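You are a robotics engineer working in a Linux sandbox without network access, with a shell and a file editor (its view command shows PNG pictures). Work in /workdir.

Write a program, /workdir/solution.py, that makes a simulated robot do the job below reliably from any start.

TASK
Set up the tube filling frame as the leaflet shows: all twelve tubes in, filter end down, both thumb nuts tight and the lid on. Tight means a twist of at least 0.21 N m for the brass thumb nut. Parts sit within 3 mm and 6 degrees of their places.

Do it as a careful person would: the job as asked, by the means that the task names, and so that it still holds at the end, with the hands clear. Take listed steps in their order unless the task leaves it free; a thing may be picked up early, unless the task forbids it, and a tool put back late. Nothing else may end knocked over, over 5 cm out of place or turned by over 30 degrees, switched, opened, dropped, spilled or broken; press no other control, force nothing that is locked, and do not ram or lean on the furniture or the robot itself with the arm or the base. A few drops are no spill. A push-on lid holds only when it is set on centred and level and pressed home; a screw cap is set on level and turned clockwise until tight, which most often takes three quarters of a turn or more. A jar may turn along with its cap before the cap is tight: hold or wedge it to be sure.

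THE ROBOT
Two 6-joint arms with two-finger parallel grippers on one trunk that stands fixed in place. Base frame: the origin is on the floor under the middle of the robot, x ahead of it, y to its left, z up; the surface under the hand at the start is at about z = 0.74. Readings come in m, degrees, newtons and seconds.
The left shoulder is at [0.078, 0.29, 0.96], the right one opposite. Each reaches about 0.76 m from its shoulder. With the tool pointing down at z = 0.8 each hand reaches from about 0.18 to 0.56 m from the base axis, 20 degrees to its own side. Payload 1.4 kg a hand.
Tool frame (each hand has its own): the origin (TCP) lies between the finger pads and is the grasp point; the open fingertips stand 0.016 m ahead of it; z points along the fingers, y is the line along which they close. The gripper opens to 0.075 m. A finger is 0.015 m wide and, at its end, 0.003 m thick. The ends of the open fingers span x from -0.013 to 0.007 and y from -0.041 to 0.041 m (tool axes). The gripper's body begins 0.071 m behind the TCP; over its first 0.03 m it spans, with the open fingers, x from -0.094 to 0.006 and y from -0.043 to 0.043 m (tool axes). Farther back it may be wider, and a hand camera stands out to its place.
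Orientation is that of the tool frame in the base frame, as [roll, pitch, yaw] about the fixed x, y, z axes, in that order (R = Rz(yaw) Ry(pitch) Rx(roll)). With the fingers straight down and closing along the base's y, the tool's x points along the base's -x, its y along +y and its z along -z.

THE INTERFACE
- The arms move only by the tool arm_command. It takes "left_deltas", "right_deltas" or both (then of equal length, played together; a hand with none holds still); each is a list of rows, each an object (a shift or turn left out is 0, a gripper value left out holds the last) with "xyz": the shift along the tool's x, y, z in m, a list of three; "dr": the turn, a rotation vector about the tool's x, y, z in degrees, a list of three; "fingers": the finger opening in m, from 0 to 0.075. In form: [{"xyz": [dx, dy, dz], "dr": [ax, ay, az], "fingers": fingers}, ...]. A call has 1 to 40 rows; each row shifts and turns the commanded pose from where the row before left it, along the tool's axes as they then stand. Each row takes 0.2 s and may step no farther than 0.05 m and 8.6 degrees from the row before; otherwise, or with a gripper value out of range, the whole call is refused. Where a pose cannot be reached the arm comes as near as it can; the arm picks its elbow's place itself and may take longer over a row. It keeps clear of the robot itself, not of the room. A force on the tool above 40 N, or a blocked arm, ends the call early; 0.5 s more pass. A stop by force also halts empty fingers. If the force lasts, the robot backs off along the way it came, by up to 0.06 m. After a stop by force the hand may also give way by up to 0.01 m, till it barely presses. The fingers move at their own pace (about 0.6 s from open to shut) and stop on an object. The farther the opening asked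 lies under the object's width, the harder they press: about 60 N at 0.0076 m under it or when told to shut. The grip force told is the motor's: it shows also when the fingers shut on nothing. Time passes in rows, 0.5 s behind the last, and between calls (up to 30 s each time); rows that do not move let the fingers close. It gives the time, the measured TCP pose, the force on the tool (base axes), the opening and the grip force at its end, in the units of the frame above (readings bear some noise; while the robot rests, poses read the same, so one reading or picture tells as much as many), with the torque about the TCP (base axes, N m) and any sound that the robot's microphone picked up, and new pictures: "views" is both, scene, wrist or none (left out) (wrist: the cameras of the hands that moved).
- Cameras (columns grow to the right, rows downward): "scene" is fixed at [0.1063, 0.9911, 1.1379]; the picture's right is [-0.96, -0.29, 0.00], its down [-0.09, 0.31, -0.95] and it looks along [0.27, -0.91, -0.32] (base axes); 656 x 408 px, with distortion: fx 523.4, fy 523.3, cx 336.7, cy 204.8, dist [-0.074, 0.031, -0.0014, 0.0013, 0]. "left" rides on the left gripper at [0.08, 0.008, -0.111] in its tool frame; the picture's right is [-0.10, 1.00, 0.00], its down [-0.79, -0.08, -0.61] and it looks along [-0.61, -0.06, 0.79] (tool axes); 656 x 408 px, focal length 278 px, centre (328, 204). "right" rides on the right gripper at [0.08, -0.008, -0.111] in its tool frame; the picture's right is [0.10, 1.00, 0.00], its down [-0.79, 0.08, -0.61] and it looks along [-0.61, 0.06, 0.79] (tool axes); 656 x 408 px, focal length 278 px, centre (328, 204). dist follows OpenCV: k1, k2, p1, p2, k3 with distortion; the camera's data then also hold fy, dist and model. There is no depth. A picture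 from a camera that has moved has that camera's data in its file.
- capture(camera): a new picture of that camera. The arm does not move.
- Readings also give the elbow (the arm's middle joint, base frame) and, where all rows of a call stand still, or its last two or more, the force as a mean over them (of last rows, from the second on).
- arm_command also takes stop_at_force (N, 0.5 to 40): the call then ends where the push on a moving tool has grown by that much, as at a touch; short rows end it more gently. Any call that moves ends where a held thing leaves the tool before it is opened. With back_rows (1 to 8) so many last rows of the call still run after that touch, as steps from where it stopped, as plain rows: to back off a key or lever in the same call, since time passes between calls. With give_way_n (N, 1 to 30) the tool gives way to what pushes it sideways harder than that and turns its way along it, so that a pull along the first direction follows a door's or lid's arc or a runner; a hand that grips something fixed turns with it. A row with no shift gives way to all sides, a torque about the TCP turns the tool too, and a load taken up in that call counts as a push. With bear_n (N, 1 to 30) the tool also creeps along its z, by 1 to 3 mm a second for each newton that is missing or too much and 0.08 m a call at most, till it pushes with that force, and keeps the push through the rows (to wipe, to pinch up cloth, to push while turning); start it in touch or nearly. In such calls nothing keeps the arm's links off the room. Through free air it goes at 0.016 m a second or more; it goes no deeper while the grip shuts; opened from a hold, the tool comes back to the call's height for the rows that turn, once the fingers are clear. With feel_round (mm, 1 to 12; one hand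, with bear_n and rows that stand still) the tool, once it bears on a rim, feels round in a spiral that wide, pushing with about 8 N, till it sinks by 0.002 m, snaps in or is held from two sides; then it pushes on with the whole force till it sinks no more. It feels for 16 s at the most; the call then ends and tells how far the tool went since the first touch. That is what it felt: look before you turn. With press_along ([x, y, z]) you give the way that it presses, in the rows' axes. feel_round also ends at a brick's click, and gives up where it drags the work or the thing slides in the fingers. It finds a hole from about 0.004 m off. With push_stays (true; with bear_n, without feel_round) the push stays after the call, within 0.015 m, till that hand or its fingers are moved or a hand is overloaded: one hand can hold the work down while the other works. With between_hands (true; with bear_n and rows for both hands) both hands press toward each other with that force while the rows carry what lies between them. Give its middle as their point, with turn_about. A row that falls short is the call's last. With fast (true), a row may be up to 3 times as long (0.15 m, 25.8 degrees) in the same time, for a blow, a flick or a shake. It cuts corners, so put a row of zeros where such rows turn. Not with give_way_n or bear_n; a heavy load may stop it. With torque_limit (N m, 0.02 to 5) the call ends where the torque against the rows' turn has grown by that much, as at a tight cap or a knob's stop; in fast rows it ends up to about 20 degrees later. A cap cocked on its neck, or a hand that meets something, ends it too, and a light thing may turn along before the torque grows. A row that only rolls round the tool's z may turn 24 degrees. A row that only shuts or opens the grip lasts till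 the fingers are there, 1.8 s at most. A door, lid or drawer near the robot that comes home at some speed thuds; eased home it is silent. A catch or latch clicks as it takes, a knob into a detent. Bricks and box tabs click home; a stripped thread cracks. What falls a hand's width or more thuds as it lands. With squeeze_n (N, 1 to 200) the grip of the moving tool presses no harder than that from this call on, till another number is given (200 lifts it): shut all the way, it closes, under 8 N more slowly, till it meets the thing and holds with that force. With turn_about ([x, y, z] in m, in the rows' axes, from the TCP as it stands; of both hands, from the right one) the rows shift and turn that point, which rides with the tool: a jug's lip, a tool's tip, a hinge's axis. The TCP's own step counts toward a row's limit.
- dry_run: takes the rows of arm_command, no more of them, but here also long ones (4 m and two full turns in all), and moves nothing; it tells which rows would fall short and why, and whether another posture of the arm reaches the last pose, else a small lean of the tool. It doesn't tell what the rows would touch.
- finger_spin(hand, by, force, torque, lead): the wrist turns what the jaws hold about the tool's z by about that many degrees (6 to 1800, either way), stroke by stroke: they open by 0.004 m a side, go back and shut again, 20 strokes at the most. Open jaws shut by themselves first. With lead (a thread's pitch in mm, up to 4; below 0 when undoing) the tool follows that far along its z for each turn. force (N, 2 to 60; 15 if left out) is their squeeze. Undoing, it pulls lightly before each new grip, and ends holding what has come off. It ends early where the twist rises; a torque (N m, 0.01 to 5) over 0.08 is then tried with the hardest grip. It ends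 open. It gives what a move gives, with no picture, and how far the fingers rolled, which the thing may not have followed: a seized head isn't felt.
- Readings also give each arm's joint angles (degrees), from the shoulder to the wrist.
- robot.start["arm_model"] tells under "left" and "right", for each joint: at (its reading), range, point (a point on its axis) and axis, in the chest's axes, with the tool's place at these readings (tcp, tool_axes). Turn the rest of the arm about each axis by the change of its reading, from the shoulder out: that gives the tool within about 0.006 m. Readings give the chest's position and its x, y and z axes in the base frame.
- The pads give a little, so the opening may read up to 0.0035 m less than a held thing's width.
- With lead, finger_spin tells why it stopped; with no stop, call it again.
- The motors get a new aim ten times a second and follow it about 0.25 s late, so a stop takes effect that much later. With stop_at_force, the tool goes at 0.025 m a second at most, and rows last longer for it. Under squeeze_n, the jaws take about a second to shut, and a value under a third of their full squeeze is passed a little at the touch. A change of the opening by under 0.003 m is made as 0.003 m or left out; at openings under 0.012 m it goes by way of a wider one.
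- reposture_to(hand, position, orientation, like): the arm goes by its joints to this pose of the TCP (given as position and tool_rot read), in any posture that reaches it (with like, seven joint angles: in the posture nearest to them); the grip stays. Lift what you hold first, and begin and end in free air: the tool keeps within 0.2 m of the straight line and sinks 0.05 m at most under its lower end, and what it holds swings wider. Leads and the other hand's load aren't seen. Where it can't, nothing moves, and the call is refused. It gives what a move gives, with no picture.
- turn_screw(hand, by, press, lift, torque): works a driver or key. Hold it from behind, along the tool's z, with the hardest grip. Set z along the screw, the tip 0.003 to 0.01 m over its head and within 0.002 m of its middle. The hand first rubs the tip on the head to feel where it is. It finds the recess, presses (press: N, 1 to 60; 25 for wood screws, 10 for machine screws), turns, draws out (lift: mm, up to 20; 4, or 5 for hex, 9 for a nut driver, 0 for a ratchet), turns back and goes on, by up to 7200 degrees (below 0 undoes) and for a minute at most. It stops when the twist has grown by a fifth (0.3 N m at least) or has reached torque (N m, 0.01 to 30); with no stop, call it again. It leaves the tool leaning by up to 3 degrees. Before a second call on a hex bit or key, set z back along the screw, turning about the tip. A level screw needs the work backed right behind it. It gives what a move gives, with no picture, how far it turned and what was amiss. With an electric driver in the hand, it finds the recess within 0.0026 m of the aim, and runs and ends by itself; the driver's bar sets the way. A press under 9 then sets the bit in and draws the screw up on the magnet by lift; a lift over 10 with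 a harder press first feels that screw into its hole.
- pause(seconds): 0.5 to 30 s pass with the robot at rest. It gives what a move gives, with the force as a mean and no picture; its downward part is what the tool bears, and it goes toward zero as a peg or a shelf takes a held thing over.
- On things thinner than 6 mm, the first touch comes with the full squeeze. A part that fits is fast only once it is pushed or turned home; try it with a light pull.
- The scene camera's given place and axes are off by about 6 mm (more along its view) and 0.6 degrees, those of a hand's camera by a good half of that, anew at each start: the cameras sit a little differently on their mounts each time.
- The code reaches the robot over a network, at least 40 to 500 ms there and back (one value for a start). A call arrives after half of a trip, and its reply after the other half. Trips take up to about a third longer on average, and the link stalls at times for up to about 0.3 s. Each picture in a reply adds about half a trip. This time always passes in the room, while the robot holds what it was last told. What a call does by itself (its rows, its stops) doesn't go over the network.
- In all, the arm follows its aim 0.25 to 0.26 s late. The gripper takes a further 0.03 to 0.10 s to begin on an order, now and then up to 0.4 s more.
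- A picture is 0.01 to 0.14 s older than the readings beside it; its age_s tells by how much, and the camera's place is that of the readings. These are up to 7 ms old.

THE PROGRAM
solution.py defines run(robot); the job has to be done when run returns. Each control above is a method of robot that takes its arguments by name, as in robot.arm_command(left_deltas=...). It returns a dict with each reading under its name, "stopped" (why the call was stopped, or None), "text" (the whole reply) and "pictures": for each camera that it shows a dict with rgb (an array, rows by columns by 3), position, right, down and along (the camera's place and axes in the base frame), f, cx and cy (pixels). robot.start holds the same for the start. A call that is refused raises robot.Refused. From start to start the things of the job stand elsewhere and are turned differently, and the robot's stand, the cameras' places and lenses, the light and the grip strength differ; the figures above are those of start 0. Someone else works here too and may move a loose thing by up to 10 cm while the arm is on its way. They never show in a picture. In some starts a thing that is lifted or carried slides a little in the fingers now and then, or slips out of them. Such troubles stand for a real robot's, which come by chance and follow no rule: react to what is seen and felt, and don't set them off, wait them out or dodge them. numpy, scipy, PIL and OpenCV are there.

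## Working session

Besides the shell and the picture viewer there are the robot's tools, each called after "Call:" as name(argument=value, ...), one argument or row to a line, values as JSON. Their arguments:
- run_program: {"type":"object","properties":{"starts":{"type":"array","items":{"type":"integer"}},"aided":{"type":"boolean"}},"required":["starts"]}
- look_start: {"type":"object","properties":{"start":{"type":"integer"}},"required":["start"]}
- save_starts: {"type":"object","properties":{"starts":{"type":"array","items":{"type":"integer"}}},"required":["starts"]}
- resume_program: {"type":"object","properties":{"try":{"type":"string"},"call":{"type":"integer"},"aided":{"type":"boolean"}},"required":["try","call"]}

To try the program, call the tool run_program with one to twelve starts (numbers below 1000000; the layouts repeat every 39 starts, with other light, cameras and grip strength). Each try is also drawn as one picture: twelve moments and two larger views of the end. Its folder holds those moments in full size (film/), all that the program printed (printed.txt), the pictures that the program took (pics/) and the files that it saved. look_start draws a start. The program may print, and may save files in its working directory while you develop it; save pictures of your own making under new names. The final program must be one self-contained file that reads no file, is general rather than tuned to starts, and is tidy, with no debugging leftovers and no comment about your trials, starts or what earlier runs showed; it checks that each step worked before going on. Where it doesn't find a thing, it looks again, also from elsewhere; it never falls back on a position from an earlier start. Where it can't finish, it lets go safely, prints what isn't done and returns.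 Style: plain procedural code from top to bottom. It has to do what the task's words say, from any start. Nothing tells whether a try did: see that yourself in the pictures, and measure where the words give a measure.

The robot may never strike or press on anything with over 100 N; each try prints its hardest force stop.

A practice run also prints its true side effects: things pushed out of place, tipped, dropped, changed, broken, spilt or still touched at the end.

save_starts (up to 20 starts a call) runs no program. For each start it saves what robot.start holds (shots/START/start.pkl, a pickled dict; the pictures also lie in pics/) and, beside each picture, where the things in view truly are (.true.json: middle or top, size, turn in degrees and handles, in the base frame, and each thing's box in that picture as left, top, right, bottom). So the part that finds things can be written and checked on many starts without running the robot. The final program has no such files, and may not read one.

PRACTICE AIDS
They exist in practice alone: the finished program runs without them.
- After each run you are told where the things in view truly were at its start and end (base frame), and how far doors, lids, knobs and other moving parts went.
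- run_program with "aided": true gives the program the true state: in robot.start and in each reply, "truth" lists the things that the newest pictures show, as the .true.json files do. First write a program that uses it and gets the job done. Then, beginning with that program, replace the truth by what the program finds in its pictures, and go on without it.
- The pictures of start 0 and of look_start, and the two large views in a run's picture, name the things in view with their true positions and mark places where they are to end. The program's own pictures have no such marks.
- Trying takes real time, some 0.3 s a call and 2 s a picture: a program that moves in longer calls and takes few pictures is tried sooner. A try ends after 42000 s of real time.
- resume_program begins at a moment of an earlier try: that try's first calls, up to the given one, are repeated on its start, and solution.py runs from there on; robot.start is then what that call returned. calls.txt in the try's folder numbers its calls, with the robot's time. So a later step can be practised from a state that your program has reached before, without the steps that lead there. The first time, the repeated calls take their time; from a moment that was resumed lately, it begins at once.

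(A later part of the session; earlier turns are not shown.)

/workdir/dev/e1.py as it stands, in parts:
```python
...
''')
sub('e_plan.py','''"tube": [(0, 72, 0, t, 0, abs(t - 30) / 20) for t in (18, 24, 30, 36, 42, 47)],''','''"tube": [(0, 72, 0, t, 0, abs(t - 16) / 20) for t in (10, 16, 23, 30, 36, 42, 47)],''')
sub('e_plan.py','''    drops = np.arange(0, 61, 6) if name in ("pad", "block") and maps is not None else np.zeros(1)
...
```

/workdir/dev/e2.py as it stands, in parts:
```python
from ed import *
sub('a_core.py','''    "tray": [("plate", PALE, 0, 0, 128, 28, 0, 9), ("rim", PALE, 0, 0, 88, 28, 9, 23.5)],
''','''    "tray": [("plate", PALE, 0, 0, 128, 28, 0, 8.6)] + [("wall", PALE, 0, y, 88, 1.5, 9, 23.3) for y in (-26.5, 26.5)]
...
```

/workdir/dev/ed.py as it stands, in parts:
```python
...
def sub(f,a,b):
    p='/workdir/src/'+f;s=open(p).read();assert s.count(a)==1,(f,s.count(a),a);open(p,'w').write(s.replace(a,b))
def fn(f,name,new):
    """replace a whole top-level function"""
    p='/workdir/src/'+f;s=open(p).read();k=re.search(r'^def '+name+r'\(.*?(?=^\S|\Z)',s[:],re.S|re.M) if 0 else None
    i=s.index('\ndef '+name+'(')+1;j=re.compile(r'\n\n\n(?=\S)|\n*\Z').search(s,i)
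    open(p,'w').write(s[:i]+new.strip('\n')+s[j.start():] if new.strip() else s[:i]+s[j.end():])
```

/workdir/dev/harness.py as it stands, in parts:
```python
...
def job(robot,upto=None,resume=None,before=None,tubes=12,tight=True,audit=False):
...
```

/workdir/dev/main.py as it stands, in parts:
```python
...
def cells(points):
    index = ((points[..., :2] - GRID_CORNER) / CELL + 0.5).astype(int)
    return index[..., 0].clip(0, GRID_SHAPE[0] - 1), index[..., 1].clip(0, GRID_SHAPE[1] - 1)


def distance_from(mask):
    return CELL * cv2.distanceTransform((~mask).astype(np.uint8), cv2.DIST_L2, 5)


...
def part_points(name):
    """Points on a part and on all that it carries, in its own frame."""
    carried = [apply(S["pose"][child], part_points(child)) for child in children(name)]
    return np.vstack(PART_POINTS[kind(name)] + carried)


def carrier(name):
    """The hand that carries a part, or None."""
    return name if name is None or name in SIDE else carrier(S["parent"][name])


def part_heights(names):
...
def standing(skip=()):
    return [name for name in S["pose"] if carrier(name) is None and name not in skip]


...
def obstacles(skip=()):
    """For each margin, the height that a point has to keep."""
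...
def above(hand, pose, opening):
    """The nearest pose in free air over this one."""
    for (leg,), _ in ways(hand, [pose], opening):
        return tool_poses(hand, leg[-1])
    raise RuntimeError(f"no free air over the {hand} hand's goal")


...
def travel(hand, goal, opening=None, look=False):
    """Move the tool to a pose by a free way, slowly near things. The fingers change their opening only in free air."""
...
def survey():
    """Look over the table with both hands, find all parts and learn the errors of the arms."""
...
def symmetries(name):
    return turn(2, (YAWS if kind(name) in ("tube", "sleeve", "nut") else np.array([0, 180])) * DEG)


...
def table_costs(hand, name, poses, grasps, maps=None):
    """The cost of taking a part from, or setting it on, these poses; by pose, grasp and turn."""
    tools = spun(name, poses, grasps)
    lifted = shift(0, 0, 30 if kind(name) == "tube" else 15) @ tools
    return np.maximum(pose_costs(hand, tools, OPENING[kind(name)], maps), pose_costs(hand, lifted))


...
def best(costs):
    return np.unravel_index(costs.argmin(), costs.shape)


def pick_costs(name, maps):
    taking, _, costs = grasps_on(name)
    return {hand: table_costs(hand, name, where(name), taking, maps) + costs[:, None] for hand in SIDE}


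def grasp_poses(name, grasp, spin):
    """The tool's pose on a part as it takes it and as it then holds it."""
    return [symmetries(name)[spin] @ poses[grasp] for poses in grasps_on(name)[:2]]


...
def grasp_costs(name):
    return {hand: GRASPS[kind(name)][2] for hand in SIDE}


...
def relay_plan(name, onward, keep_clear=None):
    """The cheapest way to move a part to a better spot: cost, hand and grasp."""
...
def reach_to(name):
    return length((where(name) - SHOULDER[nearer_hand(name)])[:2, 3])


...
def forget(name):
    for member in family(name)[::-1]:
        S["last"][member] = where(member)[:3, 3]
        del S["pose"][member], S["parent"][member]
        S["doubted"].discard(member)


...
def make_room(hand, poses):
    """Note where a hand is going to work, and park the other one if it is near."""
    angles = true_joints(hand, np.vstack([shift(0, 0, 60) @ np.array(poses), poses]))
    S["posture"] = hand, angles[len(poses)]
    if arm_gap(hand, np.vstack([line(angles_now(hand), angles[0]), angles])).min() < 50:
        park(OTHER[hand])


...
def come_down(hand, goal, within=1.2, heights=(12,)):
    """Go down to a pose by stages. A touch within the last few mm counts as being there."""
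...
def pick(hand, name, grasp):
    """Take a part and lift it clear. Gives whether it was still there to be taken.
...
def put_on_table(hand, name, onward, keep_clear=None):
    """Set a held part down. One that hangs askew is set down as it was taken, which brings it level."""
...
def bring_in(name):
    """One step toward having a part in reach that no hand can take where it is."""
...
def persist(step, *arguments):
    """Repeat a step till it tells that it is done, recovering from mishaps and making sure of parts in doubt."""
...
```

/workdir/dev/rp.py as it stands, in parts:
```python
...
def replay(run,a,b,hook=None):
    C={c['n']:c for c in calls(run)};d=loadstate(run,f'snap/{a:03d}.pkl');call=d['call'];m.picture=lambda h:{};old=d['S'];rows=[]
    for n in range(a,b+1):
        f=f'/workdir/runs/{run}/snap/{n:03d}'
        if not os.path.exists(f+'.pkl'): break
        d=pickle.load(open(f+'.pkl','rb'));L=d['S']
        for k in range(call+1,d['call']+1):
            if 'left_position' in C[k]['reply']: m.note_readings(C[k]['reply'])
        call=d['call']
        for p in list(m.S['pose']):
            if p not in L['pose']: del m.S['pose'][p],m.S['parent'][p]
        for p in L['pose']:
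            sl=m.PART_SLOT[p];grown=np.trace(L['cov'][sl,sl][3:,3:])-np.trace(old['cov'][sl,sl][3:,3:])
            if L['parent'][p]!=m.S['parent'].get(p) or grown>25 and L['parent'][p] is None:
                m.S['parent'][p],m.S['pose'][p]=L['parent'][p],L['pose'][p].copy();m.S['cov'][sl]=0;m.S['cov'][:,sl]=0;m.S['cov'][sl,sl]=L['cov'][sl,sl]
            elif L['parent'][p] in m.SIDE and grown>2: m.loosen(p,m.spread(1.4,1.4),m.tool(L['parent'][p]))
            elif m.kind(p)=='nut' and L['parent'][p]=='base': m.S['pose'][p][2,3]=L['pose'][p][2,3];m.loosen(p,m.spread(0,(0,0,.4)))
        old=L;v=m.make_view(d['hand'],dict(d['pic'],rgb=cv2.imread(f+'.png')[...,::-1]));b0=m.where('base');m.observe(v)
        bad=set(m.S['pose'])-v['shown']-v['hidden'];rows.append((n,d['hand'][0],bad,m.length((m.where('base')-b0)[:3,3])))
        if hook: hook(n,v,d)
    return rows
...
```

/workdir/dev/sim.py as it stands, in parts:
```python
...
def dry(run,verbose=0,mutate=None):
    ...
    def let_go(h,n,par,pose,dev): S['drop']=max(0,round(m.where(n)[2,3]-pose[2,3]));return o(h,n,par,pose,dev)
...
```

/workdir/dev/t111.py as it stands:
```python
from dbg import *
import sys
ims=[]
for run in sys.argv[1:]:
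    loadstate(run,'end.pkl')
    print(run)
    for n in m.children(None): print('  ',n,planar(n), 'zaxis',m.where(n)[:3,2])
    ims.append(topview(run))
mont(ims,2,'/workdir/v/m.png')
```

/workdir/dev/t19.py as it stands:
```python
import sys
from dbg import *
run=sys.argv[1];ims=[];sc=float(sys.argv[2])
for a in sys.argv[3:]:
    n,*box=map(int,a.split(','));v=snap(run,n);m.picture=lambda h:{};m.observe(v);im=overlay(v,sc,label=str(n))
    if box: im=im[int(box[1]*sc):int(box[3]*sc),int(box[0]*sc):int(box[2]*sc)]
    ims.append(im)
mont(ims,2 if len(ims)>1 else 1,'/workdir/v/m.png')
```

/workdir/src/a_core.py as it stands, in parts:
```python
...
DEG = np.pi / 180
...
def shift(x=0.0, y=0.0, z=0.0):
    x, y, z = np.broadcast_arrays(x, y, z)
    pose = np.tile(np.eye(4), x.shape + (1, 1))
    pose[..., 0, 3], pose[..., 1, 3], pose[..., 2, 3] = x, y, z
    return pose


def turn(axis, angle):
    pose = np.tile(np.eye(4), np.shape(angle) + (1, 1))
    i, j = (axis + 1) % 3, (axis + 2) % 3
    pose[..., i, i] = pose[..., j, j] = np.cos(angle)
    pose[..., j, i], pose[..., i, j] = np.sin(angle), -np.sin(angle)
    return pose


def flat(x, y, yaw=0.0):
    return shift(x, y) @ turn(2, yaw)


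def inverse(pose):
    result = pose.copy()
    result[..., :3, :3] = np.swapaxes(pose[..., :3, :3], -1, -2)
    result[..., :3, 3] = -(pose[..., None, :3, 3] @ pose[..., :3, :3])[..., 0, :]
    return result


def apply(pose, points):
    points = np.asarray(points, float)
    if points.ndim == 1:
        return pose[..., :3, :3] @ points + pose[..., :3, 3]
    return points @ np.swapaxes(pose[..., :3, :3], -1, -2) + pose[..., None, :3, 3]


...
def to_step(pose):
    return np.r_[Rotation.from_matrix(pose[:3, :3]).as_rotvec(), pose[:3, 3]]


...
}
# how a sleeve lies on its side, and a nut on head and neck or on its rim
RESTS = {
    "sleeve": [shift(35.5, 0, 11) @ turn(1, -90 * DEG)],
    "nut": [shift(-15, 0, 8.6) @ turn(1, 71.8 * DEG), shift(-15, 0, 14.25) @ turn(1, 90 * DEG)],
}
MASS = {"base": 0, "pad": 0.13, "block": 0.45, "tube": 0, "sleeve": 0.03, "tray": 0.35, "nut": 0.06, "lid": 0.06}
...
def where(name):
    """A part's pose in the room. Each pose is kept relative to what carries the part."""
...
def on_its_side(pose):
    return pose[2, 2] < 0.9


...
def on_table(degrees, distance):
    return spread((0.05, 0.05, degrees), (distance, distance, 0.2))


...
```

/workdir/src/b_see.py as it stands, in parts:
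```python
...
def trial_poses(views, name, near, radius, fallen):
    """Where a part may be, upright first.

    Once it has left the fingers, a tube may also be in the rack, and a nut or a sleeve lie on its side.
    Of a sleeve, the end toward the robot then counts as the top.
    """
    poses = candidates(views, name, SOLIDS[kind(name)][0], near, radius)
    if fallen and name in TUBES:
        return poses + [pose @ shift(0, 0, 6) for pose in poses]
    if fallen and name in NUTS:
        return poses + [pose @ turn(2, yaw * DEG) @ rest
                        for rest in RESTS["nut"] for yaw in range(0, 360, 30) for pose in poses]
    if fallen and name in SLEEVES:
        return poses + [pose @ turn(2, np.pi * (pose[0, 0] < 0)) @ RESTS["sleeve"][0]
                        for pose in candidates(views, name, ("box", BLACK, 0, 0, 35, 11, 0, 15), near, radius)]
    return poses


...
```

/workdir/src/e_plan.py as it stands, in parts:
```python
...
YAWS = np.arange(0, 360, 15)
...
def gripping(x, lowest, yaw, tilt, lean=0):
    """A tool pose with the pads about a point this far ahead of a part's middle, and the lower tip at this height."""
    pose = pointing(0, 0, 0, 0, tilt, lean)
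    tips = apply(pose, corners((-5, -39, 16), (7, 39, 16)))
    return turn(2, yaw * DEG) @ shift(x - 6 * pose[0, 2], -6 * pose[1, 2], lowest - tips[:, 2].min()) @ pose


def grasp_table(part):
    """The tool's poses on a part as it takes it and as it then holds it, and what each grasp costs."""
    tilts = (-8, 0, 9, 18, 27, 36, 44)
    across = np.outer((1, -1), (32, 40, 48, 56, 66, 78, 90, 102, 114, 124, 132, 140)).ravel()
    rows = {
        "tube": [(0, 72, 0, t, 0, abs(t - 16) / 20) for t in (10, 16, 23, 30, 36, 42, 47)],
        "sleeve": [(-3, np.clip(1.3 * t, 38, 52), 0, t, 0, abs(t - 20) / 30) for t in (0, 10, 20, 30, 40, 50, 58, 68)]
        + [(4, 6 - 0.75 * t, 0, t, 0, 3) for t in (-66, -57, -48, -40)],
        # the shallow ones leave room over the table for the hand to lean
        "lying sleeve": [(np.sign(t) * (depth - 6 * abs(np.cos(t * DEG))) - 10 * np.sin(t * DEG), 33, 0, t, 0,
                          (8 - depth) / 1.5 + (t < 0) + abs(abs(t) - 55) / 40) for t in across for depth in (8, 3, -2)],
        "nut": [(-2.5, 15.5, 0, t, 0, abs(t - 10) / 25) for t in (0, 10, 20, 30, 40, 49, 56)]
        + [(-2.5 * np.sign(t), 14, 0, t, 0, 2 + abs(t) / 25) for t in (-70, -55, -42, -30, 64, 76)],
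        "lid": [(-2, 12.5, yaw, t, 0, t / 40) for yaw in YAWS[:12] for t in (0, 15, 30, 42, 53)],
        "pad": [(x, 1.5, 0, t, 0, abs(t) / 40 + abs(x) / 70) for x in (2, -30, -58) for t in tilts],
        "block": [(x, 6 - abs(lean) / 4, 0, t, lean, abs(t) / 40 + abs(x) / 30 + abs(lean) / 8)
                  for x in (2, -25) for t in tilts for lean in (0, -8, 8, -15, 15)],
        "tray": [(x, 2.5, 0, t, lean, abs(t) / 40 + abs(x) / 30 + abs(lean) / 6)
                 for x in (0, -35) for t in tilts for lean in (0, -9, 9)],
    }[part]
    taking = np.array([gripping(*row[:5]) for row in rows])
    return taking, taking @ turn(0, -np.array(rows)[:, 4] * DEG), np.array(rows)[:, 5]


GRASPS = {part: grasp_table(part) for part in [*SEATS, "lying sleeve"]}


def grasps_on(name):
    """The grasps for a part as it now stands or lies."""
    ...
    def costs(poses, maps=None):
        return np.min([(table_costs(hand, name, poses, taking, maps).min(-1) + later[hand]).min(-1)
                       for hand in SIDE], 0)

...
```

```bash
cd /workdir/dev; export PYTHONPATH=.:$PYTHONPATH; cat > x_lay.py <<'E'
import numpy as np
def cycles(m,plan,seed):
    g=np.random.default_rng(seed);DEG=m.DEG
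    def stand(n):
        h=m.carrier(n)
        if h:
            m.put_on_table(h,n,m.grasp_costs(n));log.append('lay' if m.on_its_side(m.where(n)) else 'up');return False
        if not m.on_its_side(m.where(n)): return True
        c,h,gr=m.relay_plan(n,m.grasp_costs(n))
        if h is None: log.append('bring');m.bring_in(n);return False
        T=m.where(n)@gr[0];log.append(f'{h[0]}:t{np.degrees(np.arccos(-gr[0][2,2])):.0f}/l{np.degrees(np.arcsin(abs(T[2,1]))):.0f}/c{c:.0f}')
        if m.pick(h,n,gr):
            d=m.to_step(m.inverse(m.S['hold'][n])@m.inverse(m.S['pose'][n]));log.append(f'({d[1]/DEG:.0f}deg,{d[5]:.1f})')
        return False
    def lay(n,lo,hi):
        h=m.carrier(n);k=m.kind(n)
        if not h:
            if m.on_its_side(m.where(n)): return True
            rows=[5,6,7] if k=='sleeve' else [3,4,5]
            P=m.pick_costs(n,m.obstacles());h=min(P,key=lambda h:P[h][rows].min());c=P[h][rows]-np.arange(3)[:,None];i,s=m.best(c)
            if P[h][rows[i],s]>=20: raise KeyError('no pick')
            m.pick(h,n,m.grasp_poses(n,rows[i],s));return False
        Q=m.inverse(m.S['pose'][n]);maps=m.obstacles([n]);room=m.distance_from((m.part_heights(m.standing([n]))>0)|(m.S['ground']>0))
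        for _ in range(4000):
            r,az,psi=g.uniform(lo,hi),g.uniform(-50,50),g.choice([-1,1])*g.uniform(50,130) if k=='sleeve' else g.uniform(-180,180)
            spot=m.SHOULDER[h]@m.shift(0,0,-220)@m.turn(2,az*DEG)@m.flat(r,0,psi*DEG)@m.RESTS[k][0];ix=m.cells(m.apply(spot,m.part_points(n)))
            if room[ix].min()<35 or m.S['inland'][ix].min()<50: continue
            for up in (0,5,10):
                c=m.table_costs(h,n,m.shift(0,0,up)@spot,Q[None],maps)[0]
                if c.min()<8: break
            else: continue
            break
        else: raise KeyError('no spot')
        spot=spot@m.symmetries(n)[c.argmin()];goal=m.shift(0,0,up)@spot@Q;m.make_room(h,[goal]);m.travel(h,m.above(h,goal,22));m.come_down(h,goal,1.5)
        m.let_go(h,n,None,spot,m.on_table(4,4));m.forget(n);log.append(f'{k} r{r:.0f} psi{psi:.0f}:');return True
    for kind,lo,hi in plan:
        log=[];n=min(m.SLEEVES if kind=='s' else m.NUTS,key=lambda n:m.reach_to(n) if n in m.S['pose'] else 1e4)
        try: m.persist(lay,n,lo,hi);m.persist(stand,n)
        except KeyError as e: log.append(f'skip {e}')
        except RuntimeError as e: log.append(f'FAIL {e}');print(*log);break
        print(*log)
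def before(m,P):
    m.survey()
    cycles(m,[('s',350,520),('s',560,610),('n',350,560),('s',610,660),('s',620,680),('n',350,560),('s',620,680)],int(P.start['left_position'][0]*1e4))
    raise RuntimeError('end')
E
cat > t114.py <<'E'
import sim,sys
from sim import *
import x_lay
run=sys.argv[1]
def persist0(*a): raise SystemExit
o=m.persist
def first_persist(*a):
    m.persist=o;m.forget=lambda n:None
    x_lay.cycles(m,[('s',350,520),('s',560,610),('n',350,560),('s',610,660),('s',620,680),('n',350,560)],1);raise SystemExit
m.persist=first_persist
sim.dry(run,1)
E
time python3 t114.py 058_start1150 & (time python3 t114.py 058_start1152) ; wait
```

```text
sleeve r437 psi-126: l:t40/l0/c4 (0deg,2.6) up
sleeve r568 psi-59: l:t40/l0/c4 (0deg,2.6) up
nut r519 psi-126: l:t56/l14/c4 (0deg,3.7) up
sleeve r648 psi-60: r:t40/l15/c8 (0deg,2.5) up
sleeve r626 psi-81: r:t48/l30/c9 (0deg,2.6) up
nut r372 psi-131: r:t49/l14/c4 (0deg,3.6) up
sleeve r489 psi65: r:t56/l0/c3 (-0deg,3.3) up
sleeve r573 psi-60: l:t48/l0/c3 (0deg,3.0) up
nut r412 psi-135: l:t42/l0/c6 (0deg,3.5) up
sleeve r625 psi66: r:t48/l15/c7 (0deg,2.9) up
sleeve r637 psi67: r:t48/l30/c9 (0deg,2.6) up
nut r560 psi126: r:t30/l14/c6 (0deg,2.9) up
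real	0m16.507s
user	0m15.058s
sys	0m1.238s

real	0m20.838s
user	0m19.465s
sys	0m1.067s
```

```bash
cd /workdir; cat > solution.py <<'E'
import sys;sys.path.insert(0,'/workdir/dev')
import harness,x_lay
def run(robot): harness.job(robot,before=x_lay.before)
E
```

```text
(no output)
```

Call:
run_program(
  starts=[1189,1191,1159],
)

```text
start 1189: the program ran to its end; ended at 839 s after 195 calls; force stops 0; side effects: none; picture: runs/059_start1189/film.png
truly, at the start (base frame, m): filling frame base middle [0.495, 0.028, 0.816], turned 47.0 degrees; red rubber pad middle [0.634, 0.331, 0.744], turned -104.0 degrees; white tube block middle [0.503, 0.334, 0.755], turned -98.0 degrees; cork-tipped tube middle [0.417, 0.357, 0.796], turned -91.0 degrees; cork-tipped tube middle [0.416, 0.325, 0.796], turned -91.0 degrees; cork-tipped tube middle [0.416, 0.293, 0.796], turned -91.0 degrees; cork-tipped tube middle [0.415, 0.261, 0.796], turned -91.0 degrees; cork-tipped tube middle [0.415, 0.229, 0.796], turned -91.0 degrees; cork-tipped tube middle [0.415, 0.197, 0.796], turned -91.0 degrees; cork-tipped tube middle [0.381, 0.358, 0.796], turned -91.0 degrees; cork-tipped tube middle [0.38, 0.326, 0.796], turned -91.0 degrees; cork-tipped tube middle [0.38, 0.294, 0.796], turned -91.0 degrees; cork-tipped tube middle [0.379, 0.262, 0.796], turned -91.0 degrees; cork-tipped tube middle [0.379, 0.23, 0.796], turned -91.0 degrees; cork-tipped tube middle [0.379, 0.198, 0.796], turned -91.0 degrees; black sleeve middle [0.614, -0.172, 0.775], turned 111.0 degrees
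truly, at the end (base frame, m): filling frame base middle [0.495, 0.028, 0.816], turned 47.0 degrees; red rubber pad middle [0.634, 0.331, 0.744], turned -104.0 degrees; white tube block middle [0.503, 0.334, 0.755], turned -98.0 degrees; cork-tipped tube middle [0.417, 0.357, 0.796], turned -91.0 degrees; cork-tipped tube middle [0.416, 0.325, 0.796], turned -91.0 degrees; cork-tipped tube middle [0.416, 0.293, 0.796], turned -91.0 degrees; cork-tipped tube middle [0.415, 0.261, 0.796], turned -91.0 degrees; cork-tipped tube middle [0.415, 0.229, 0.796], turned -91.0 degrees; cork-tipped tube middle [0.415, 0.197, 0.796], turned -91.0 degrees; cork-tipped tube middle [0.381, 0.358, 0.796], turned -91.0 degrees; cork-tipped tube middle [0.38, 0.326, 0.796], turned -91.0 degrees; cork-tipped tube middle [0.38, 0.294, 0.796], turned -91.0 degrees; cork-tipped tube middle [0.379, 0.262, 0.796], turned -91.0 degrees; cork-tipped tube middle [0.379, 0.23, 0.796], turned -91.0 degrees; cork-tipped tube middle [0.379, 0.198, 0.796], turned -91.0 degrees; black sleeve middle [0.402, 0.454, 0.775], turned -163.0 degrees
sleeve r385 psi119: l:t48/l0/c3 (-0deg,3.0) up
sleeve r567 psi-64: l:t48/l15/c7 (-0deg,2.0) up
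FAIL the nut is nowhere to be seen
FAILED end
done to [] 195 calls 839 s 269 cpu 8 retries 296 MB

start 1191: the program ran to its end; ended at 1005 s after 335 calls; force stops 0; side effects: none; picture: runs/059_start1191/film.png
truly, at the start (base frame, m): filling frame base middle [0.511, 0.142, 0.816], turned 157.0 degrees; red rubber pad middle [0.615, 0.406, 0.744], turned -85.0 degrees; white tube block middle [0.452, 0.441, 0.755], turned -80.0 degrees; cork-tipped tube middle [0.332, 0.419, 0.796], turned -97.0 degrees; cork-tipped tube middle [0.327, 0.388, 0.796], turned -97.0 degrees; cork-tipped tube middle [0.323, 0.356, 0.796], turned -97.0 degrees; cork-tipped tube middle [0.319, 0.324, 0.796], turned -97.0 degrees; cork-tipped tube middle [0.315, 0.292, 0.796], turned -97.0 degrees; cork-tipped tube middle [0.311, 0.261, 0.796], turned -97.0 degrees; cork-tipped tube middle [0.296, 0.424, 0.796], turned -97.0 degrees; cork-tipped tube middle [0.292, 0.392, 0.796], turned -97.0 degrees; cork-tipped tube middle [0.288, 0.36, 0.796], turned -97.0 degrees; cork-tipped tube middle [0.284, 0.329, 0.796], turned -97.0 degrees; cork-tipped tube middle [0.279, 0.297, 0.796], turned -97.0 degrees; cork-tipped tube middle [0.275, 0.265, 0.796], turned -97.0 degrees; black sleeve middle [0.302, -0.04, 0.775], turned 45.0 degrees
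truly, at the end (base frame, m): filling frame base middle [0.511, 0.142, 0.816], turned 157.0 degrees; red rubber pad middle [0.615, 0.406, 0.744], turned -85.0 degrees; white tube block middle [0.452, 0.441, 0.755], turned -80.0 degrees; cork-tipped tube middle [0.332, 0.419, 0.796], turned -97.0 degrees; cork-tipped tube middle [0.327, 0.388, 0.796], turned -97.0 degrees; cork-tipped tube middle [0.323, 0.356, 0.796], turned -97.0 degrees; cork-tipped tube middle [0.319, 0.324, 0.796], turned -97.0 degrees; cork-tipped tube middle [0.315, 0.292, 0.796], turned -97.0 degrees; cork-tipped tube middle [0.311, 0.261, 0.796], turned -97.0 degrees; cork-tipped tube middle [0.296, 0.424, 0.796], turned -97.0 degrees; cork-tipped tube middle [0.292, 0.392, 0.796], turned -97.0 degrees; cork-tipped tube middle [0.288, 0.36, 0.796], turned -97.0 degrees; cork-tipped tube middle [0.284, 0.329, 0.796], turned -97.0 degrees; cork-tipped tube middle [0.279, 0.297, 0.796], turned -97.0 degrees; cork-tipped tube middle [0.275, 0.265, 0.796], turned -97.0 degrees; black sleeve middle [0.327, 0.571, 0.775], turned -16.0 degrees
sleeve r457 psi56: r:t56/l0/c3 (1deg,1.8) up
sleeve r583 psi60: l:t132/l0/c6 (-1deg,3.3) lay l:t56/l0/c2 (2deg,1.6) up
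nut r523 psi-76: l:t64/l14/c8 (1deg,3.1) lay l:t56/l0/c3 (-0deg,7.1) up
sleeve r613 psi70: l:t132/l15/c9 (-0deg,3.4) lay l:t56/l0/c2 (2deg,2.3) up
sleeve r624 psi-69: l:t40/l15/c9 (-0deg,4.6) up
nut r504 psi133: r:t42/l0/c9 up
sleeve r633 psi62: l:t132/l15/c9 (-1deg,4.2) lay l:t56/l0/c2 (2deg,2.1) up
FAILED end
done to [] 335 calls 1005 s 134 cpu 1 retries 293 MB

start 1159: the program ran to its end; ended at 433 s after 164 calls; force stops 0; side effects: none; picture: runs/059_start1159/film.png
truly, at the start (base frame, m): filling frame base middle [0.486, -0.056, 0.816], turned -75.0 degrees; red rubber pad middle [0.666, 0.265, 0.744], turned 92.0 degrees; white tube block middle [0.503, 0.279, 0.755], turned -101.0 degrees; cork-tipped tube middle [0.379, 0.295, 0.796], turned -93.0 degrees; cork-tipped tube middle [0.378, 0.263, 0.796], turned -93.0 degrees; cork-tipped tube middle [0.376, 0.231, 0.796], turned -93.0 degrees; cork-tipped tube middle [0.374, 0.199, 0.796], turned -93.0 degrees; cork-tipped tube middle [0.373, 0.167, 0.796], turned -93.0 degrees; cork-tipped tube middle [0.371, 0.135, 0.796], turned -93.0 degrees; cork-tipped tube middle [0.343, 0.297, 0.796], turned -93.0 degrees; cork-tipped tube middle [0.342, 0.265, 0.796], turned -93.0 degrees; cork-tipped tube middle [0.34, 0.233, 0.796], turned -93.0 degrees; cork-tipped tube middle [0.338, 0.201, 0.796], turned -93.0 degrees; cork-tipped tube middle [0.337, 0.169, 0.796], turned -93.0 degrees; cork-tipped tube middle [0.335, 0.137, 0.796], turned -93.0 degrees; black sleeve middle [0.619, -0.032, 0.775], turned -44.0 degrees
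truly, at the end (base frame, m): filling frame base middle [0.486, -0.056, 0.816], turned -75.0 degrees; red rubber pad middle [0.666, 0.265, 0.744], turned 92.0 degrees; white tube block middle [0.503, 0.279, 0.755], turned -101.0 degrees; cork-tipped tube middle [0.378, 0.263, 0.796], turned -93.0 degrees; cork-tipped tube middle [0.376, 0.231, 0.796], turned -93.0 degrees; cork-tipped tube middle [0.374, 0.199, 0.796], turned -93.0 degrees; cork-tipped tube middle [0.373, 0.167, 0.796], turned -93.0 degrees; cork-tipped tube middle [0.371, 0.135, 0.796], turned -93.0 degrees; cork-tipped tube middle [0.338, 0.201, 0.796], turned -93.0 degrees; cork-tipped tube middle [0.337, 0.169, 0.796], turned -93.0 degrees; cork-tipped tube middle [0.335, 0.137, 0.796], turned -93.0 degrees; black sleeve middle [0.619, -0.032, 0.775], turned -44.0 degrees; black sleeve middle [0.724, -0.155, 0.751], turned -179.0 degrees; funnel tray middle [0.671, -0.425, 0.752], turned 82.0 degrees; yellow lid middle [0.531, -0.423, 0.755], turned 85.0 degrees; brass thumb nut middle [0.422, -0.381, 0.754], turned -176.0 degrees
sleeve r389 psi-101: r:t56/l0/c2 (1deg,1.6) up
sleeve r561 psi-87: r:t48/l15/c8 (-2deg,4.7) up
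nut r378 psi117: r:t42/l0/c6 (-0deg,2.7) up
sleeve r618 psi77: bring bring bring bring bring bring bring bring FAIL the sleeve is out of reach
FAILED end
done to [] 164 calls 433 s 38 cpu 8 retries 297 MB
```

```bash
cd /workdir/dev; export PYTHONPATH=.:$PYTHONPATH; grep -n "forget nut" -B8 -A45 ../runs/059_start1189/trace.txt | cut -c1-150 | head -80; python3 t111.py 059_start1189 059_start1159; grep -n "RAISE\|PRINT" -B6 ../runs/059_start1191/trace.txt | cut -c1-150
```

```text
55-c81 p37 t256   pick right nut 1 (<-2,7,31>,<-2,7,31>)
56-c82 p38 t260     see r 6 bad:  
57-c84 p38 t266    grip right nut 1
58-c85 p38 t269     = None open 27.0 grip 16.2 F [-0.9, 0.8, 1.0] T [0.0, 0.03, 0.03]
59-c87 p39 t273     see r 6 bad:   held nut 1 ok [ 364.6 -194.9   89.5]
60-c88 p39 t280     ! stopped in row 26 (right hand): the held thing left the tool; the commanded pose is now the measured one
61-c88 p39 t280   PRINT Trying again: stopped in row 26 (right hand): the 
62-c88 p39 t280   recover
63:c88 p39 t280    forget nut 1
64-c90 p39 t282   search nut 1
65-c91 p40 t288     see r 9 bad: s1 t10 t4 
66-c92 p41 t291     see r 6 bad:  
67-c92 p41 t291    detect (,) nut 1 [ 431.4 -147.8] 170
68-c92 p41 t291     = 0
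69-c93 p42 t294     see r 6 bad: block 
70-c93 p42 t294    detect (,,) nut 1 [ 431.4 -147.8] 170
71-c93 p42 t294     = 0
72-c94 p43 t297     see r 5 bad:  
73-c94 p43 t297    detect (,,,) nut 1 [ 431.4 -147.8] 220
74-c94 p43 t297     = 0
75-c95 p44 t302     see r 8 bad: t3 
76-c95 p44 t302    detect (,,,) nut 1 [ 431.4 -147.8] 280
77-c95 p44 t302     = 0
78-c96 p45 t307     see r 3 bad:  
79-c96 p45 t307    detect (,,,) nut 1 [ 431.4 -147.8] 360
80-c96 p45 t307     = 0
81-c97 p46 t314     see r 10 bad: t3 t5 t7 t9 
82-c97 p46 t314    detect (,,,) nut 1 [ 431.4 -147.8] 760
83-c97 p46 t314     = 0
84-c99 p47 t324     see l 8 bad:  
85-c99 p47 t324    detect (,,,) nut 1 [ 431.4 -147.8] 760
86-c99 p47 t324     = 0
87-c100 p48 t330     see l 13 bad:  
88-c100 p48 t330    detect (,,,) nut 1 [ 431.4 -147.8] 760
89-c100 p48 t330     = 0
90-c101 p49 t335     see r 2 bad:  
91-c101 p49 t335    detect (,,,) nut 1 [ 431.4 -147.8] 760
92-c101 p49 t335     = 0
93-c102 p50 t343     see r 19 bad:  
94-c102 p50 t343    detect (,,,) nut 1 [ 431.4 -147.8] 760
95-c102 p50 t343     = 0
96-c103 p51 t349     see r 6 bad:  
97-c103 p51 t349    detect (,,,) nut 1 [ 431.4 -147.8] 760
98-c103 p51 t349     = 0
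99-c103 p51 t349    RAISE the nut is nowhere to be seen
100-c103 p51 t349   PRINT Trying again: the nut is nowhere to be seen
101-c103 p51 t349   recover
102-c105 p51 t353   search nut 1
103-c106 p52 t355     see r 6 bad:  
104-c107 p53 t358     see r 17 bad:  
105-c107 p53 t358    detect (,) nut 1 [ 431.4 -147.8] 170
106-c107 p53 t358     = 0
107-c108 p54 t363     see r 4 bad:  
108-c108 p54 t363    detect (,,) nut 1 [ 431.4 -147.8] 170
--
136-c117 p63 t436     = 0.59
137-c117 p63 t436    confirm nut 1
138-c118 p64 t440     detect ({}) nut 1 [ 465.5 -258.8] 130
139-c118 p64 t440      = 0
140-c118 p64 t440      see r 4 bad: base nut1 
141-c119 p65 t444     detect ({}) nut 1 [ 465.5 -258.8] 130
142-c119 p65 t444      = 0
143-c119 p65 t444      see r 5 bad: nut1 
144:c119 p65 t444     forget nut 1
145-c119 p65 t444    RAISE the nut is nowhere to be seen
146-c119 p65 t444   PRINT Trying again: the nut is nowhere to be seen
147-c119 p65 t444   recover
148-c121 p65 t447   search nut 1
149-c122 p66 t449     see r 6 bad:  
150-c123 p67 t452     see r 7 bad:  
151-c123 p67 t452    detect (,) nut 1 [ 465.5 -258.8] 170
152-c123 p67 t452     = 0
153-c124 p68 t457     see r 5 bad:  
154-c124 p68 t457    detect (,,) nut 1 [ 465.5 -258.8] 170
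155-c124 p68 t457     = 0
156-c125 p69 t462     see r 4 bad:  
157-c125 p69 t462    detect (,,,) nut 1 [ 465.5 -258.8] 220
158-c125 p69 t462     = 0
159-c126 p70 t468     see r 5 bad:  
160-c126 p70 t468    detect (,,,) nut 1 [ 465.5 -258.8] 280
059_start1189
   base [496.74  31.42   0.91  47.66] zaxis [ 0. -0.  1.]
   pad [634.09 335.46  -0.26  76.84] zaxis [ 0. -0.  1.]
   block [502.92 338.15  -0.1  -98.09] zaxis [-0.  0.  1.]
   lid [ 412.37 -428.86    0.22  -56.35] zaxis [ 0. -0.  1.]
   tray [ 583.4  -345.46    0.64  -96.51] zaxis [-0.  0.  1.]
   rack [397.63 280.91   0.    89.56] zaxis [ 0. -0.  1.]
   nut 2 [ 413.98 -270.26   -0.03  -64.46] zaxis [-0. -0.  1.]
   sleeve 2 [ 669.22 -212.55   -0.65  120.74] zaxis [-0. -0.  1.]
   sleeve 1 [400.48 457.77  -0.15 165.1 ] zaxis [-0. -0.  1.]
059_start1159
   base [476.04 -55.59   1.49 -74.03] zaxis [ 0. -0.  1.]
   pad [654.23 267.4   -0.33 -87.2 ] zaxis [ 0. -0.  1.]
   block [490.3  280.2   -0.06  79.08] zaxis [-0. -0.  1.]
   lid [ 524.12 -423.17    0.31   85.28] zaxis [-0. -0.  1.]
   tray [ 663.92 -423.9     0.39  -97.52] zaxis [-0.  0.  1.]
   rack [345.25 215.51  -0.07  87.5 ] zaxis [ 0. -0.  1.]
   nut 2 [ 442.66 -285.96    0.36   70.02] zaxis [-0.  0.  1.]
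   sleeve 2 [609.53 -30.72  -0.45  35.67] zaxis [ 0. -0.  1.]
   nut 1 [ 414.77 -381.48   -0.01   89.57] zaxis [-0.  0.  1.]
   sleeve 1 [ 716.13 -188.92   11.03   97.39] zaxis [-0.02  1.   -0.  ]
187-c255 p88 t788   pick right nut 1 (<-7,0,29>,<-7,0,29>)
188-c257 p89 t794     see r 2 bad:  
189-c259 p89 t800    grip right nut 1
190-c260 p89 t803     = None open 27.4 grip 16.7 F [-5.9, -1.8, 2.4] T [-0.03, -0.06, 0.06]
191-c262 p90 t808     see r 1 bad: nut1  held nut 1 BAD [ 590.6 -345.7  103.8]
192-c265 p92 t817     see l 2 bad: nut1  held nut 1 BAD [ 591.7 -345.5  105.7]
193:c265 p92 t817    RAISE the nut doesn't sit in the hand as it should
194:c265 p92 t817   PRINT Trying again: the nut doesn't sit in the hand as i
```

View /workdir/v/m.png

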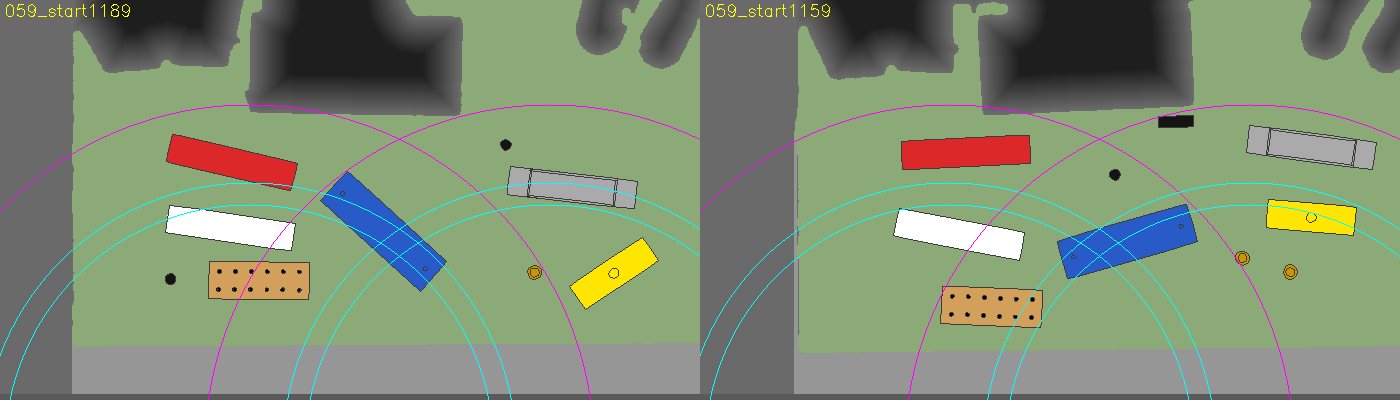

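```bash
cd /workdir/dev; export PYTHONPATH=.:$PYTHONPATH; python3 t19.py 059_start1189 1 40 41 42 43 64 65; sed -n '/^def probes/,/^def trial_poses/p' ../src/b_see.py
```

```text
def probes(solid):
    """Points on a solid's colour, and points round it (x, y, outward x and y, near and far height)."""
    _, colour, _, _, half_x, half_y, bottom, top = solid
    xs, ys = (np.linspace(-1, 1, 2 + int(h / 12)) * max(0.62 * h, h - 6) if h > 5 else [0] for h in (half_x, half_y))
    inside = [(x, y, top - 1) for x in xs for y in ys]
    if top - bottom > 40:
        inside += [(0, 0, z) for z in np.linspace(5, top - 12, 6)]
    around = [(x, k * (half_y + 7), 0, k, 0, top) for x in xs for k in (-1, 1)]
    around += [(k * (half_x + 7), y, k, 0, 0, top) for y in ys for k in (-1, 1)]
    return colour, np.array(inside), np.array(around)


def tube_probes(places, gaps):
    return (PALE, np.array([(x, y, z) for x, y in places for z in (45, 70, 98)]),
            np.array([(x, y, 0, 0, 60, 60) for x, y in gaps]))


def known_pixels(view, skip):
    """The pixels that the robot or parts other than these hide."""
    mask = view["mask"].astype(np.uint8)
    to_camera = inverse(true_camera(view)[0])
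    for name in S["pose"]:
        for _, _, x, y, half_x, half_y, bottom, top in SOLIDS[kind(name)] if name not in skip else ():
            box = corners((x - half_x, y - half_y, bottom), (x + half_x, y + half_y, top))
            box = apply(to_camera @ where(name), box)
            if box[:, 2].min() > 20:
                hull = cv2.convexHull(project(view, box).round().astype(np.int32))
                cv2.fillConvexPoly(mask, hull, 1)
                cv2.polylines(mask, [hull], True, 1, 2)
    return mask > 0


def colour_score(views, masks, tries, colour, inside, around, wood_share=0.0):
    """How well parts at these places (x, y, yaw) agree with the colours of the pictures."""
    poses, sums = flat(*tries.T).astype(np.float32), np.zeros((4, len(tries)))
    backs = inverse(poses)
    for view, mask in zip(views, masks):
        seen_from = inverse(view["camera"]).astype(np.float32) @ poses
        facing = ((apply(backs, view["camera"][:3, 3])[:, None, :2] - around[:, :2]) * around[:, 2:4]).sum(2) > 0
        ring = np.dstack([np.tile(around[:, :2], (len(tries), 1, 1)), np.where(facing, around[:, 4], around[:, 5])])
        on, off = (pixel_index(view, project(view, apply(seen_from, points))) for points in (inside, ring))
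        clear = (1 - view["maps"][colour][off]) * (1 - wood_share + wood_share * view["maps"][WOOD][off])
        weight = np.minimum(1, 400 / length(seen_from[:, :3, 3])) ** 3
        sums += weight * np.array([(view["maps"][colour][on] * ~mask[on]).mean(1), (~mask[on]).mean(1),
                                   (clear * ~mask[off]).mean(1), (~mask[off]).mean(1)])
    return sums[0] / (sums[1] + 0.4 * np.maximum(1 - sums[1], 0.3)) * (sums[2] + 0.06) / (sums[3] + 0.1)


def candidates(views, name, solid, near, radius):
    """Likely poses of a part of this shape on the table by its colour, best first. The rack is known by its tubes."""
    if name == "rack" and not children(name):
        return []
    if name == "rack":
        places = np.array([S["pose"][tube][:2, 3] for tube in children(name)])
        pattern = tube_probes(places, [(x, y) for x in (-112, -96, -64, -32, 0, 32, 64, 96, 112) for y in (-18, 18)])
    else:
        pattern = probes(solid) + (0.6,)
    masks, spots = [known_pixels(view, family(name)) for view in views], []
    for view, mask in zip(views, masks):
        camera, (rows, columns) = view["camera"], np.nonzero((view["maps"][pattern[0]] > 0.6) & ~mask)
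        rays = np.c_[(np.c_[columns, rows] - view["centre"]) / view["focal"], np.ones(len(rows))] @ camera[:3, :3].T
        hits = camera[:2, 3] + rays[:, :2] * (camera[2, 3] - pattern[1][:, 2].mean()) / np.maximum(-rays[:, 2:], 1e-3)
        spots.append(hits[(length(hits - near) < radius) & (length(hits - camera[:2, 3]) < 2.2 * camera[2, 3])])
    spots = np.vstack(spots)
    if S["inland"] is not None:
        spots = spots[S["inland"][cells(spots)] > (0 if name == "rack" else -35)]
    spots = np.unique((spots / 4).round() @ (1, 1j)) * 4
    if len(spots) < 4:
        return []
    random = S["random"]
    spots = np.c_[spots.real, spots.imag, np.zeros(len(spots))]
    if name == "rack":
        single = tube_probes([(0, 0)], [(-11, 0), (11, 0), (0, -11), (0, 11)])
        spots = spots[np.argsort(-colour_score(views, masks, spots, *single))[:80]]
    tries = spots[random.integers(len(spots), size=8000)] + random.uniform(-np.pi, np.pi, (8000, 1)) * (0, 0, 1)
    if name == "rack":
        tries[:, :2] = (flat(*tries.T) @ shift(*-places[random.integers(len(places), size=8000)].T))[:, :2, 3]
    for width in (12, 8, 5, 3, 2, 1, 0):
        score = colour_score(views, masks, tries, *pattern)
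        order, best = np.argsort(-score), []
        while len(order) and len(best) < 8:
            best.append(order[0])
            order = order[length(tries[order, :2] - tries[order[0], :2]) > 25]
        result = [flat(*tries[i]) for i in best if score[i] > max(0.35, 0.8 * score.max())]
        noise = random.normal(size=(60 * len(best), 3)) * (width, width, width / 70)
        tries = np.r_[tries[best], np.repeat(tries[best], 60, 0) + noise]
    if name == "rack" and result:
        result[1:1] = [result[0] @ shift(x) for x in (-32, 32, -64, 64)]
    return result[:7 if name == "rack" else 3]


def trial_poses(views, name, near, radius, fallen):
```

View /workdir/v/m.png

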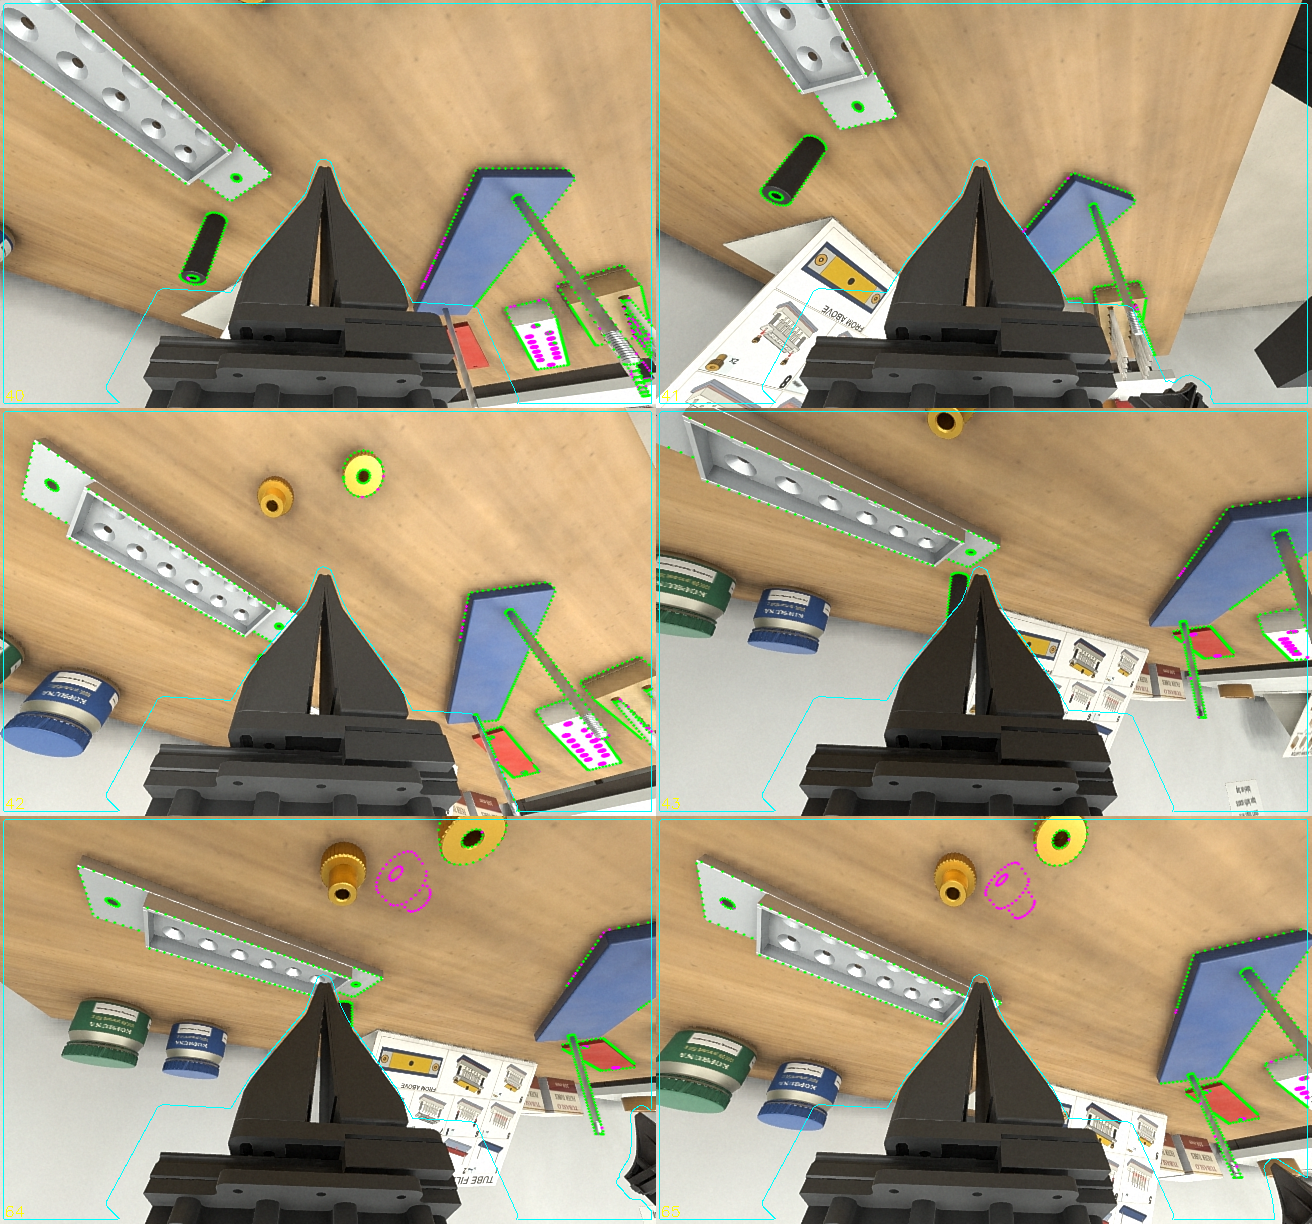

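```bash
cd /workdir/dev; export PYTHONPATH=.:$PYTHONPATH; sed -i 's/on_its_side/toppled/g' ../src/*.py x_lay.py; python3 - <<'E'
from ed import *
sub('a_core.py','''# how a sleeve lies on its side, and a nut on head and neck or on its rim
RESTS = {
    "sleeve": [shift(35.5, 0, 11) @ turn(1, -90 * DEG)],
    "nut": [shift(-15, 0, 8.6) @ turn(1, 71.8 * DEG), shift(-15, 0, 14.25) @ turn(1, 90 * DEG)],
}''','''# how a sleeve lies on its side, and a nut on its rim, on head and neck, or on its head
RESTS = {
    "sleeve": [shift(35.5, 0, 11) @ turn(1, -90 * DEG)],
    "nut": [shift(x, 0, z) @ turn(1, tilt * DEG) for x, z, tilt in ((-15, 14.25, 90), (-15, 8.6, 71.8), (0, 27, 180))],
}''')
sub('b_see.py','''    Once it has left the fingers, a tube may also be in the rack, and a nut or a sleeve lie on its side.
    Of a sleeve, the end toward the robot then counts as the top.
''','''    Once it has left the fingers, a tube may also be in the rack, and a nut or a sleeve may have toppled.
    Of a sleeve, the end toward the robot then counts as the top.
''')
sub('b_see.py','''        return poses + [pose @ turn(2, yaw * DEG) @ rest
                        for rest in RESTS["nut"] for yaw in range(0, 360, 30) for pose in poses]
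''','''        return poses + [pose @ turn(2, yaw * DEG) @ rest for rest in RESTS["nut"][::-1]
                        for yaw in range(0, 360, 30 if rest[0, 3] else 360) for pose in poses]
''')
fn('e_plan.py','grasp_table','''def grasp_table(part):
    """The tool's poses on a part as it takes it and as it then holds it, and what each grasp costs.

    The shallow grasps on a toppled sleeve leave the hand room to lean over the table.
    """
    tilts = (-8, 0, 9, 18, 27, 36, 44)
    across = [(side * t, side, np.sin(t * DEG), abs(np.cos(t * DEG)))
              for t in (32, 40, 48, 56, 66, 78, 90, 102, 114, 124, 132, 140) for side in (1, -1)]
    on_nut = [(-2.5, 15.5, 0, t, 0, abs(t - 10) / 25) for t in (0, 10, 20, 30, 40, 49, 56)]
    on_nut += [(-2.5 * np.sign(t), 14, 0, t, 0, 2 + abs(t) / 25) for t in (-70, -55, -42, -30, 64, 76)]
    rows = {
        "tube": [(0, 72, 0, t, 0, abs(t - 16) / 20) for t in (10, 16, 23, 30, 36, 42, 47)],
        "sleeve": [(-3, np.clip(1.3 * t, 38, 52), 0, t, 0, abs(t - 20) / 30) for t in (0, 10, 20, 30, 40, 50, 58, 68)]
        + [(4, 6 - 0.75 * t, 0, t, 0, 3) for t in (-66, -57, -48, -40)],
        "toppled sleeve": [(side * (depth - 10 * sin - 6 * cos), 33, 0, t, 0, (8 - depth) / 1.5 + abs(t - 55) / 80)
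                           for t, side, sin, cos in across for depth in (8, 3, -2)],
        "nut": on_nut,
        "toppled nut": on_nut + [(side * (4 - 10 * sin), 21 - 6 * sin, 0, t, 0, 5) for t, side, sin, _ in across[12:]],
        "lid": [(-2, 12.5, yaw, t, 0, t / 40) for yaw in YAWS[:12] for t in (0, 15, 30, 42, 53)],
        "pad": [(x, 1.5, 0, t, 0, abs(t) / 40 + abs(x) / 70) for x in (2, -30, -58) for t in tilts],
        "block": [(x, 6 - abs(lean) / 4, 0, t, lean, abs(t) / 40 + abs(x) / 30 + abs(lean) / 8)
                  for x in (2, -25) for t in tilts for lean in (0, -8, 8, -15, 15)],
        "tray": [(x, 2.5, 0, t, lean, abs(t) / 40 + abs(x) / 30 + abs(lean) / 6)
                 for x in (0, -35) for t in tilts for lean in (0, -9, 9)],
    }[part]
    taking = np.array([gripping(*row[:5]) for row in rows])
    return taking, taking @ turn(0, -np.array(rows)[:, 4] * DEG), np.array(rows)[:, 5]
''')
E
grep -n "GRASPS = " -B3 -A8 ../src/e_plan.py
```

```text
53-    return taking, taking @ turn(0, -np.array(rows)[:, 4] * DEG), np.array(rows)[:, 5]
54-
55-
56:GRASPS = {part: grasp_table(part) for part in [*SEATS, "lying sleeve"]}
57-
58-
59-def grasps_on(name):
60-    """The grasps for a part as it now stands or lies."""
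61-    return GRASPS["lying sleeve" if name in SLEEVES and toppled(where(name)) else kind(name)]
62-
63-
64-def symmetries(name):
```

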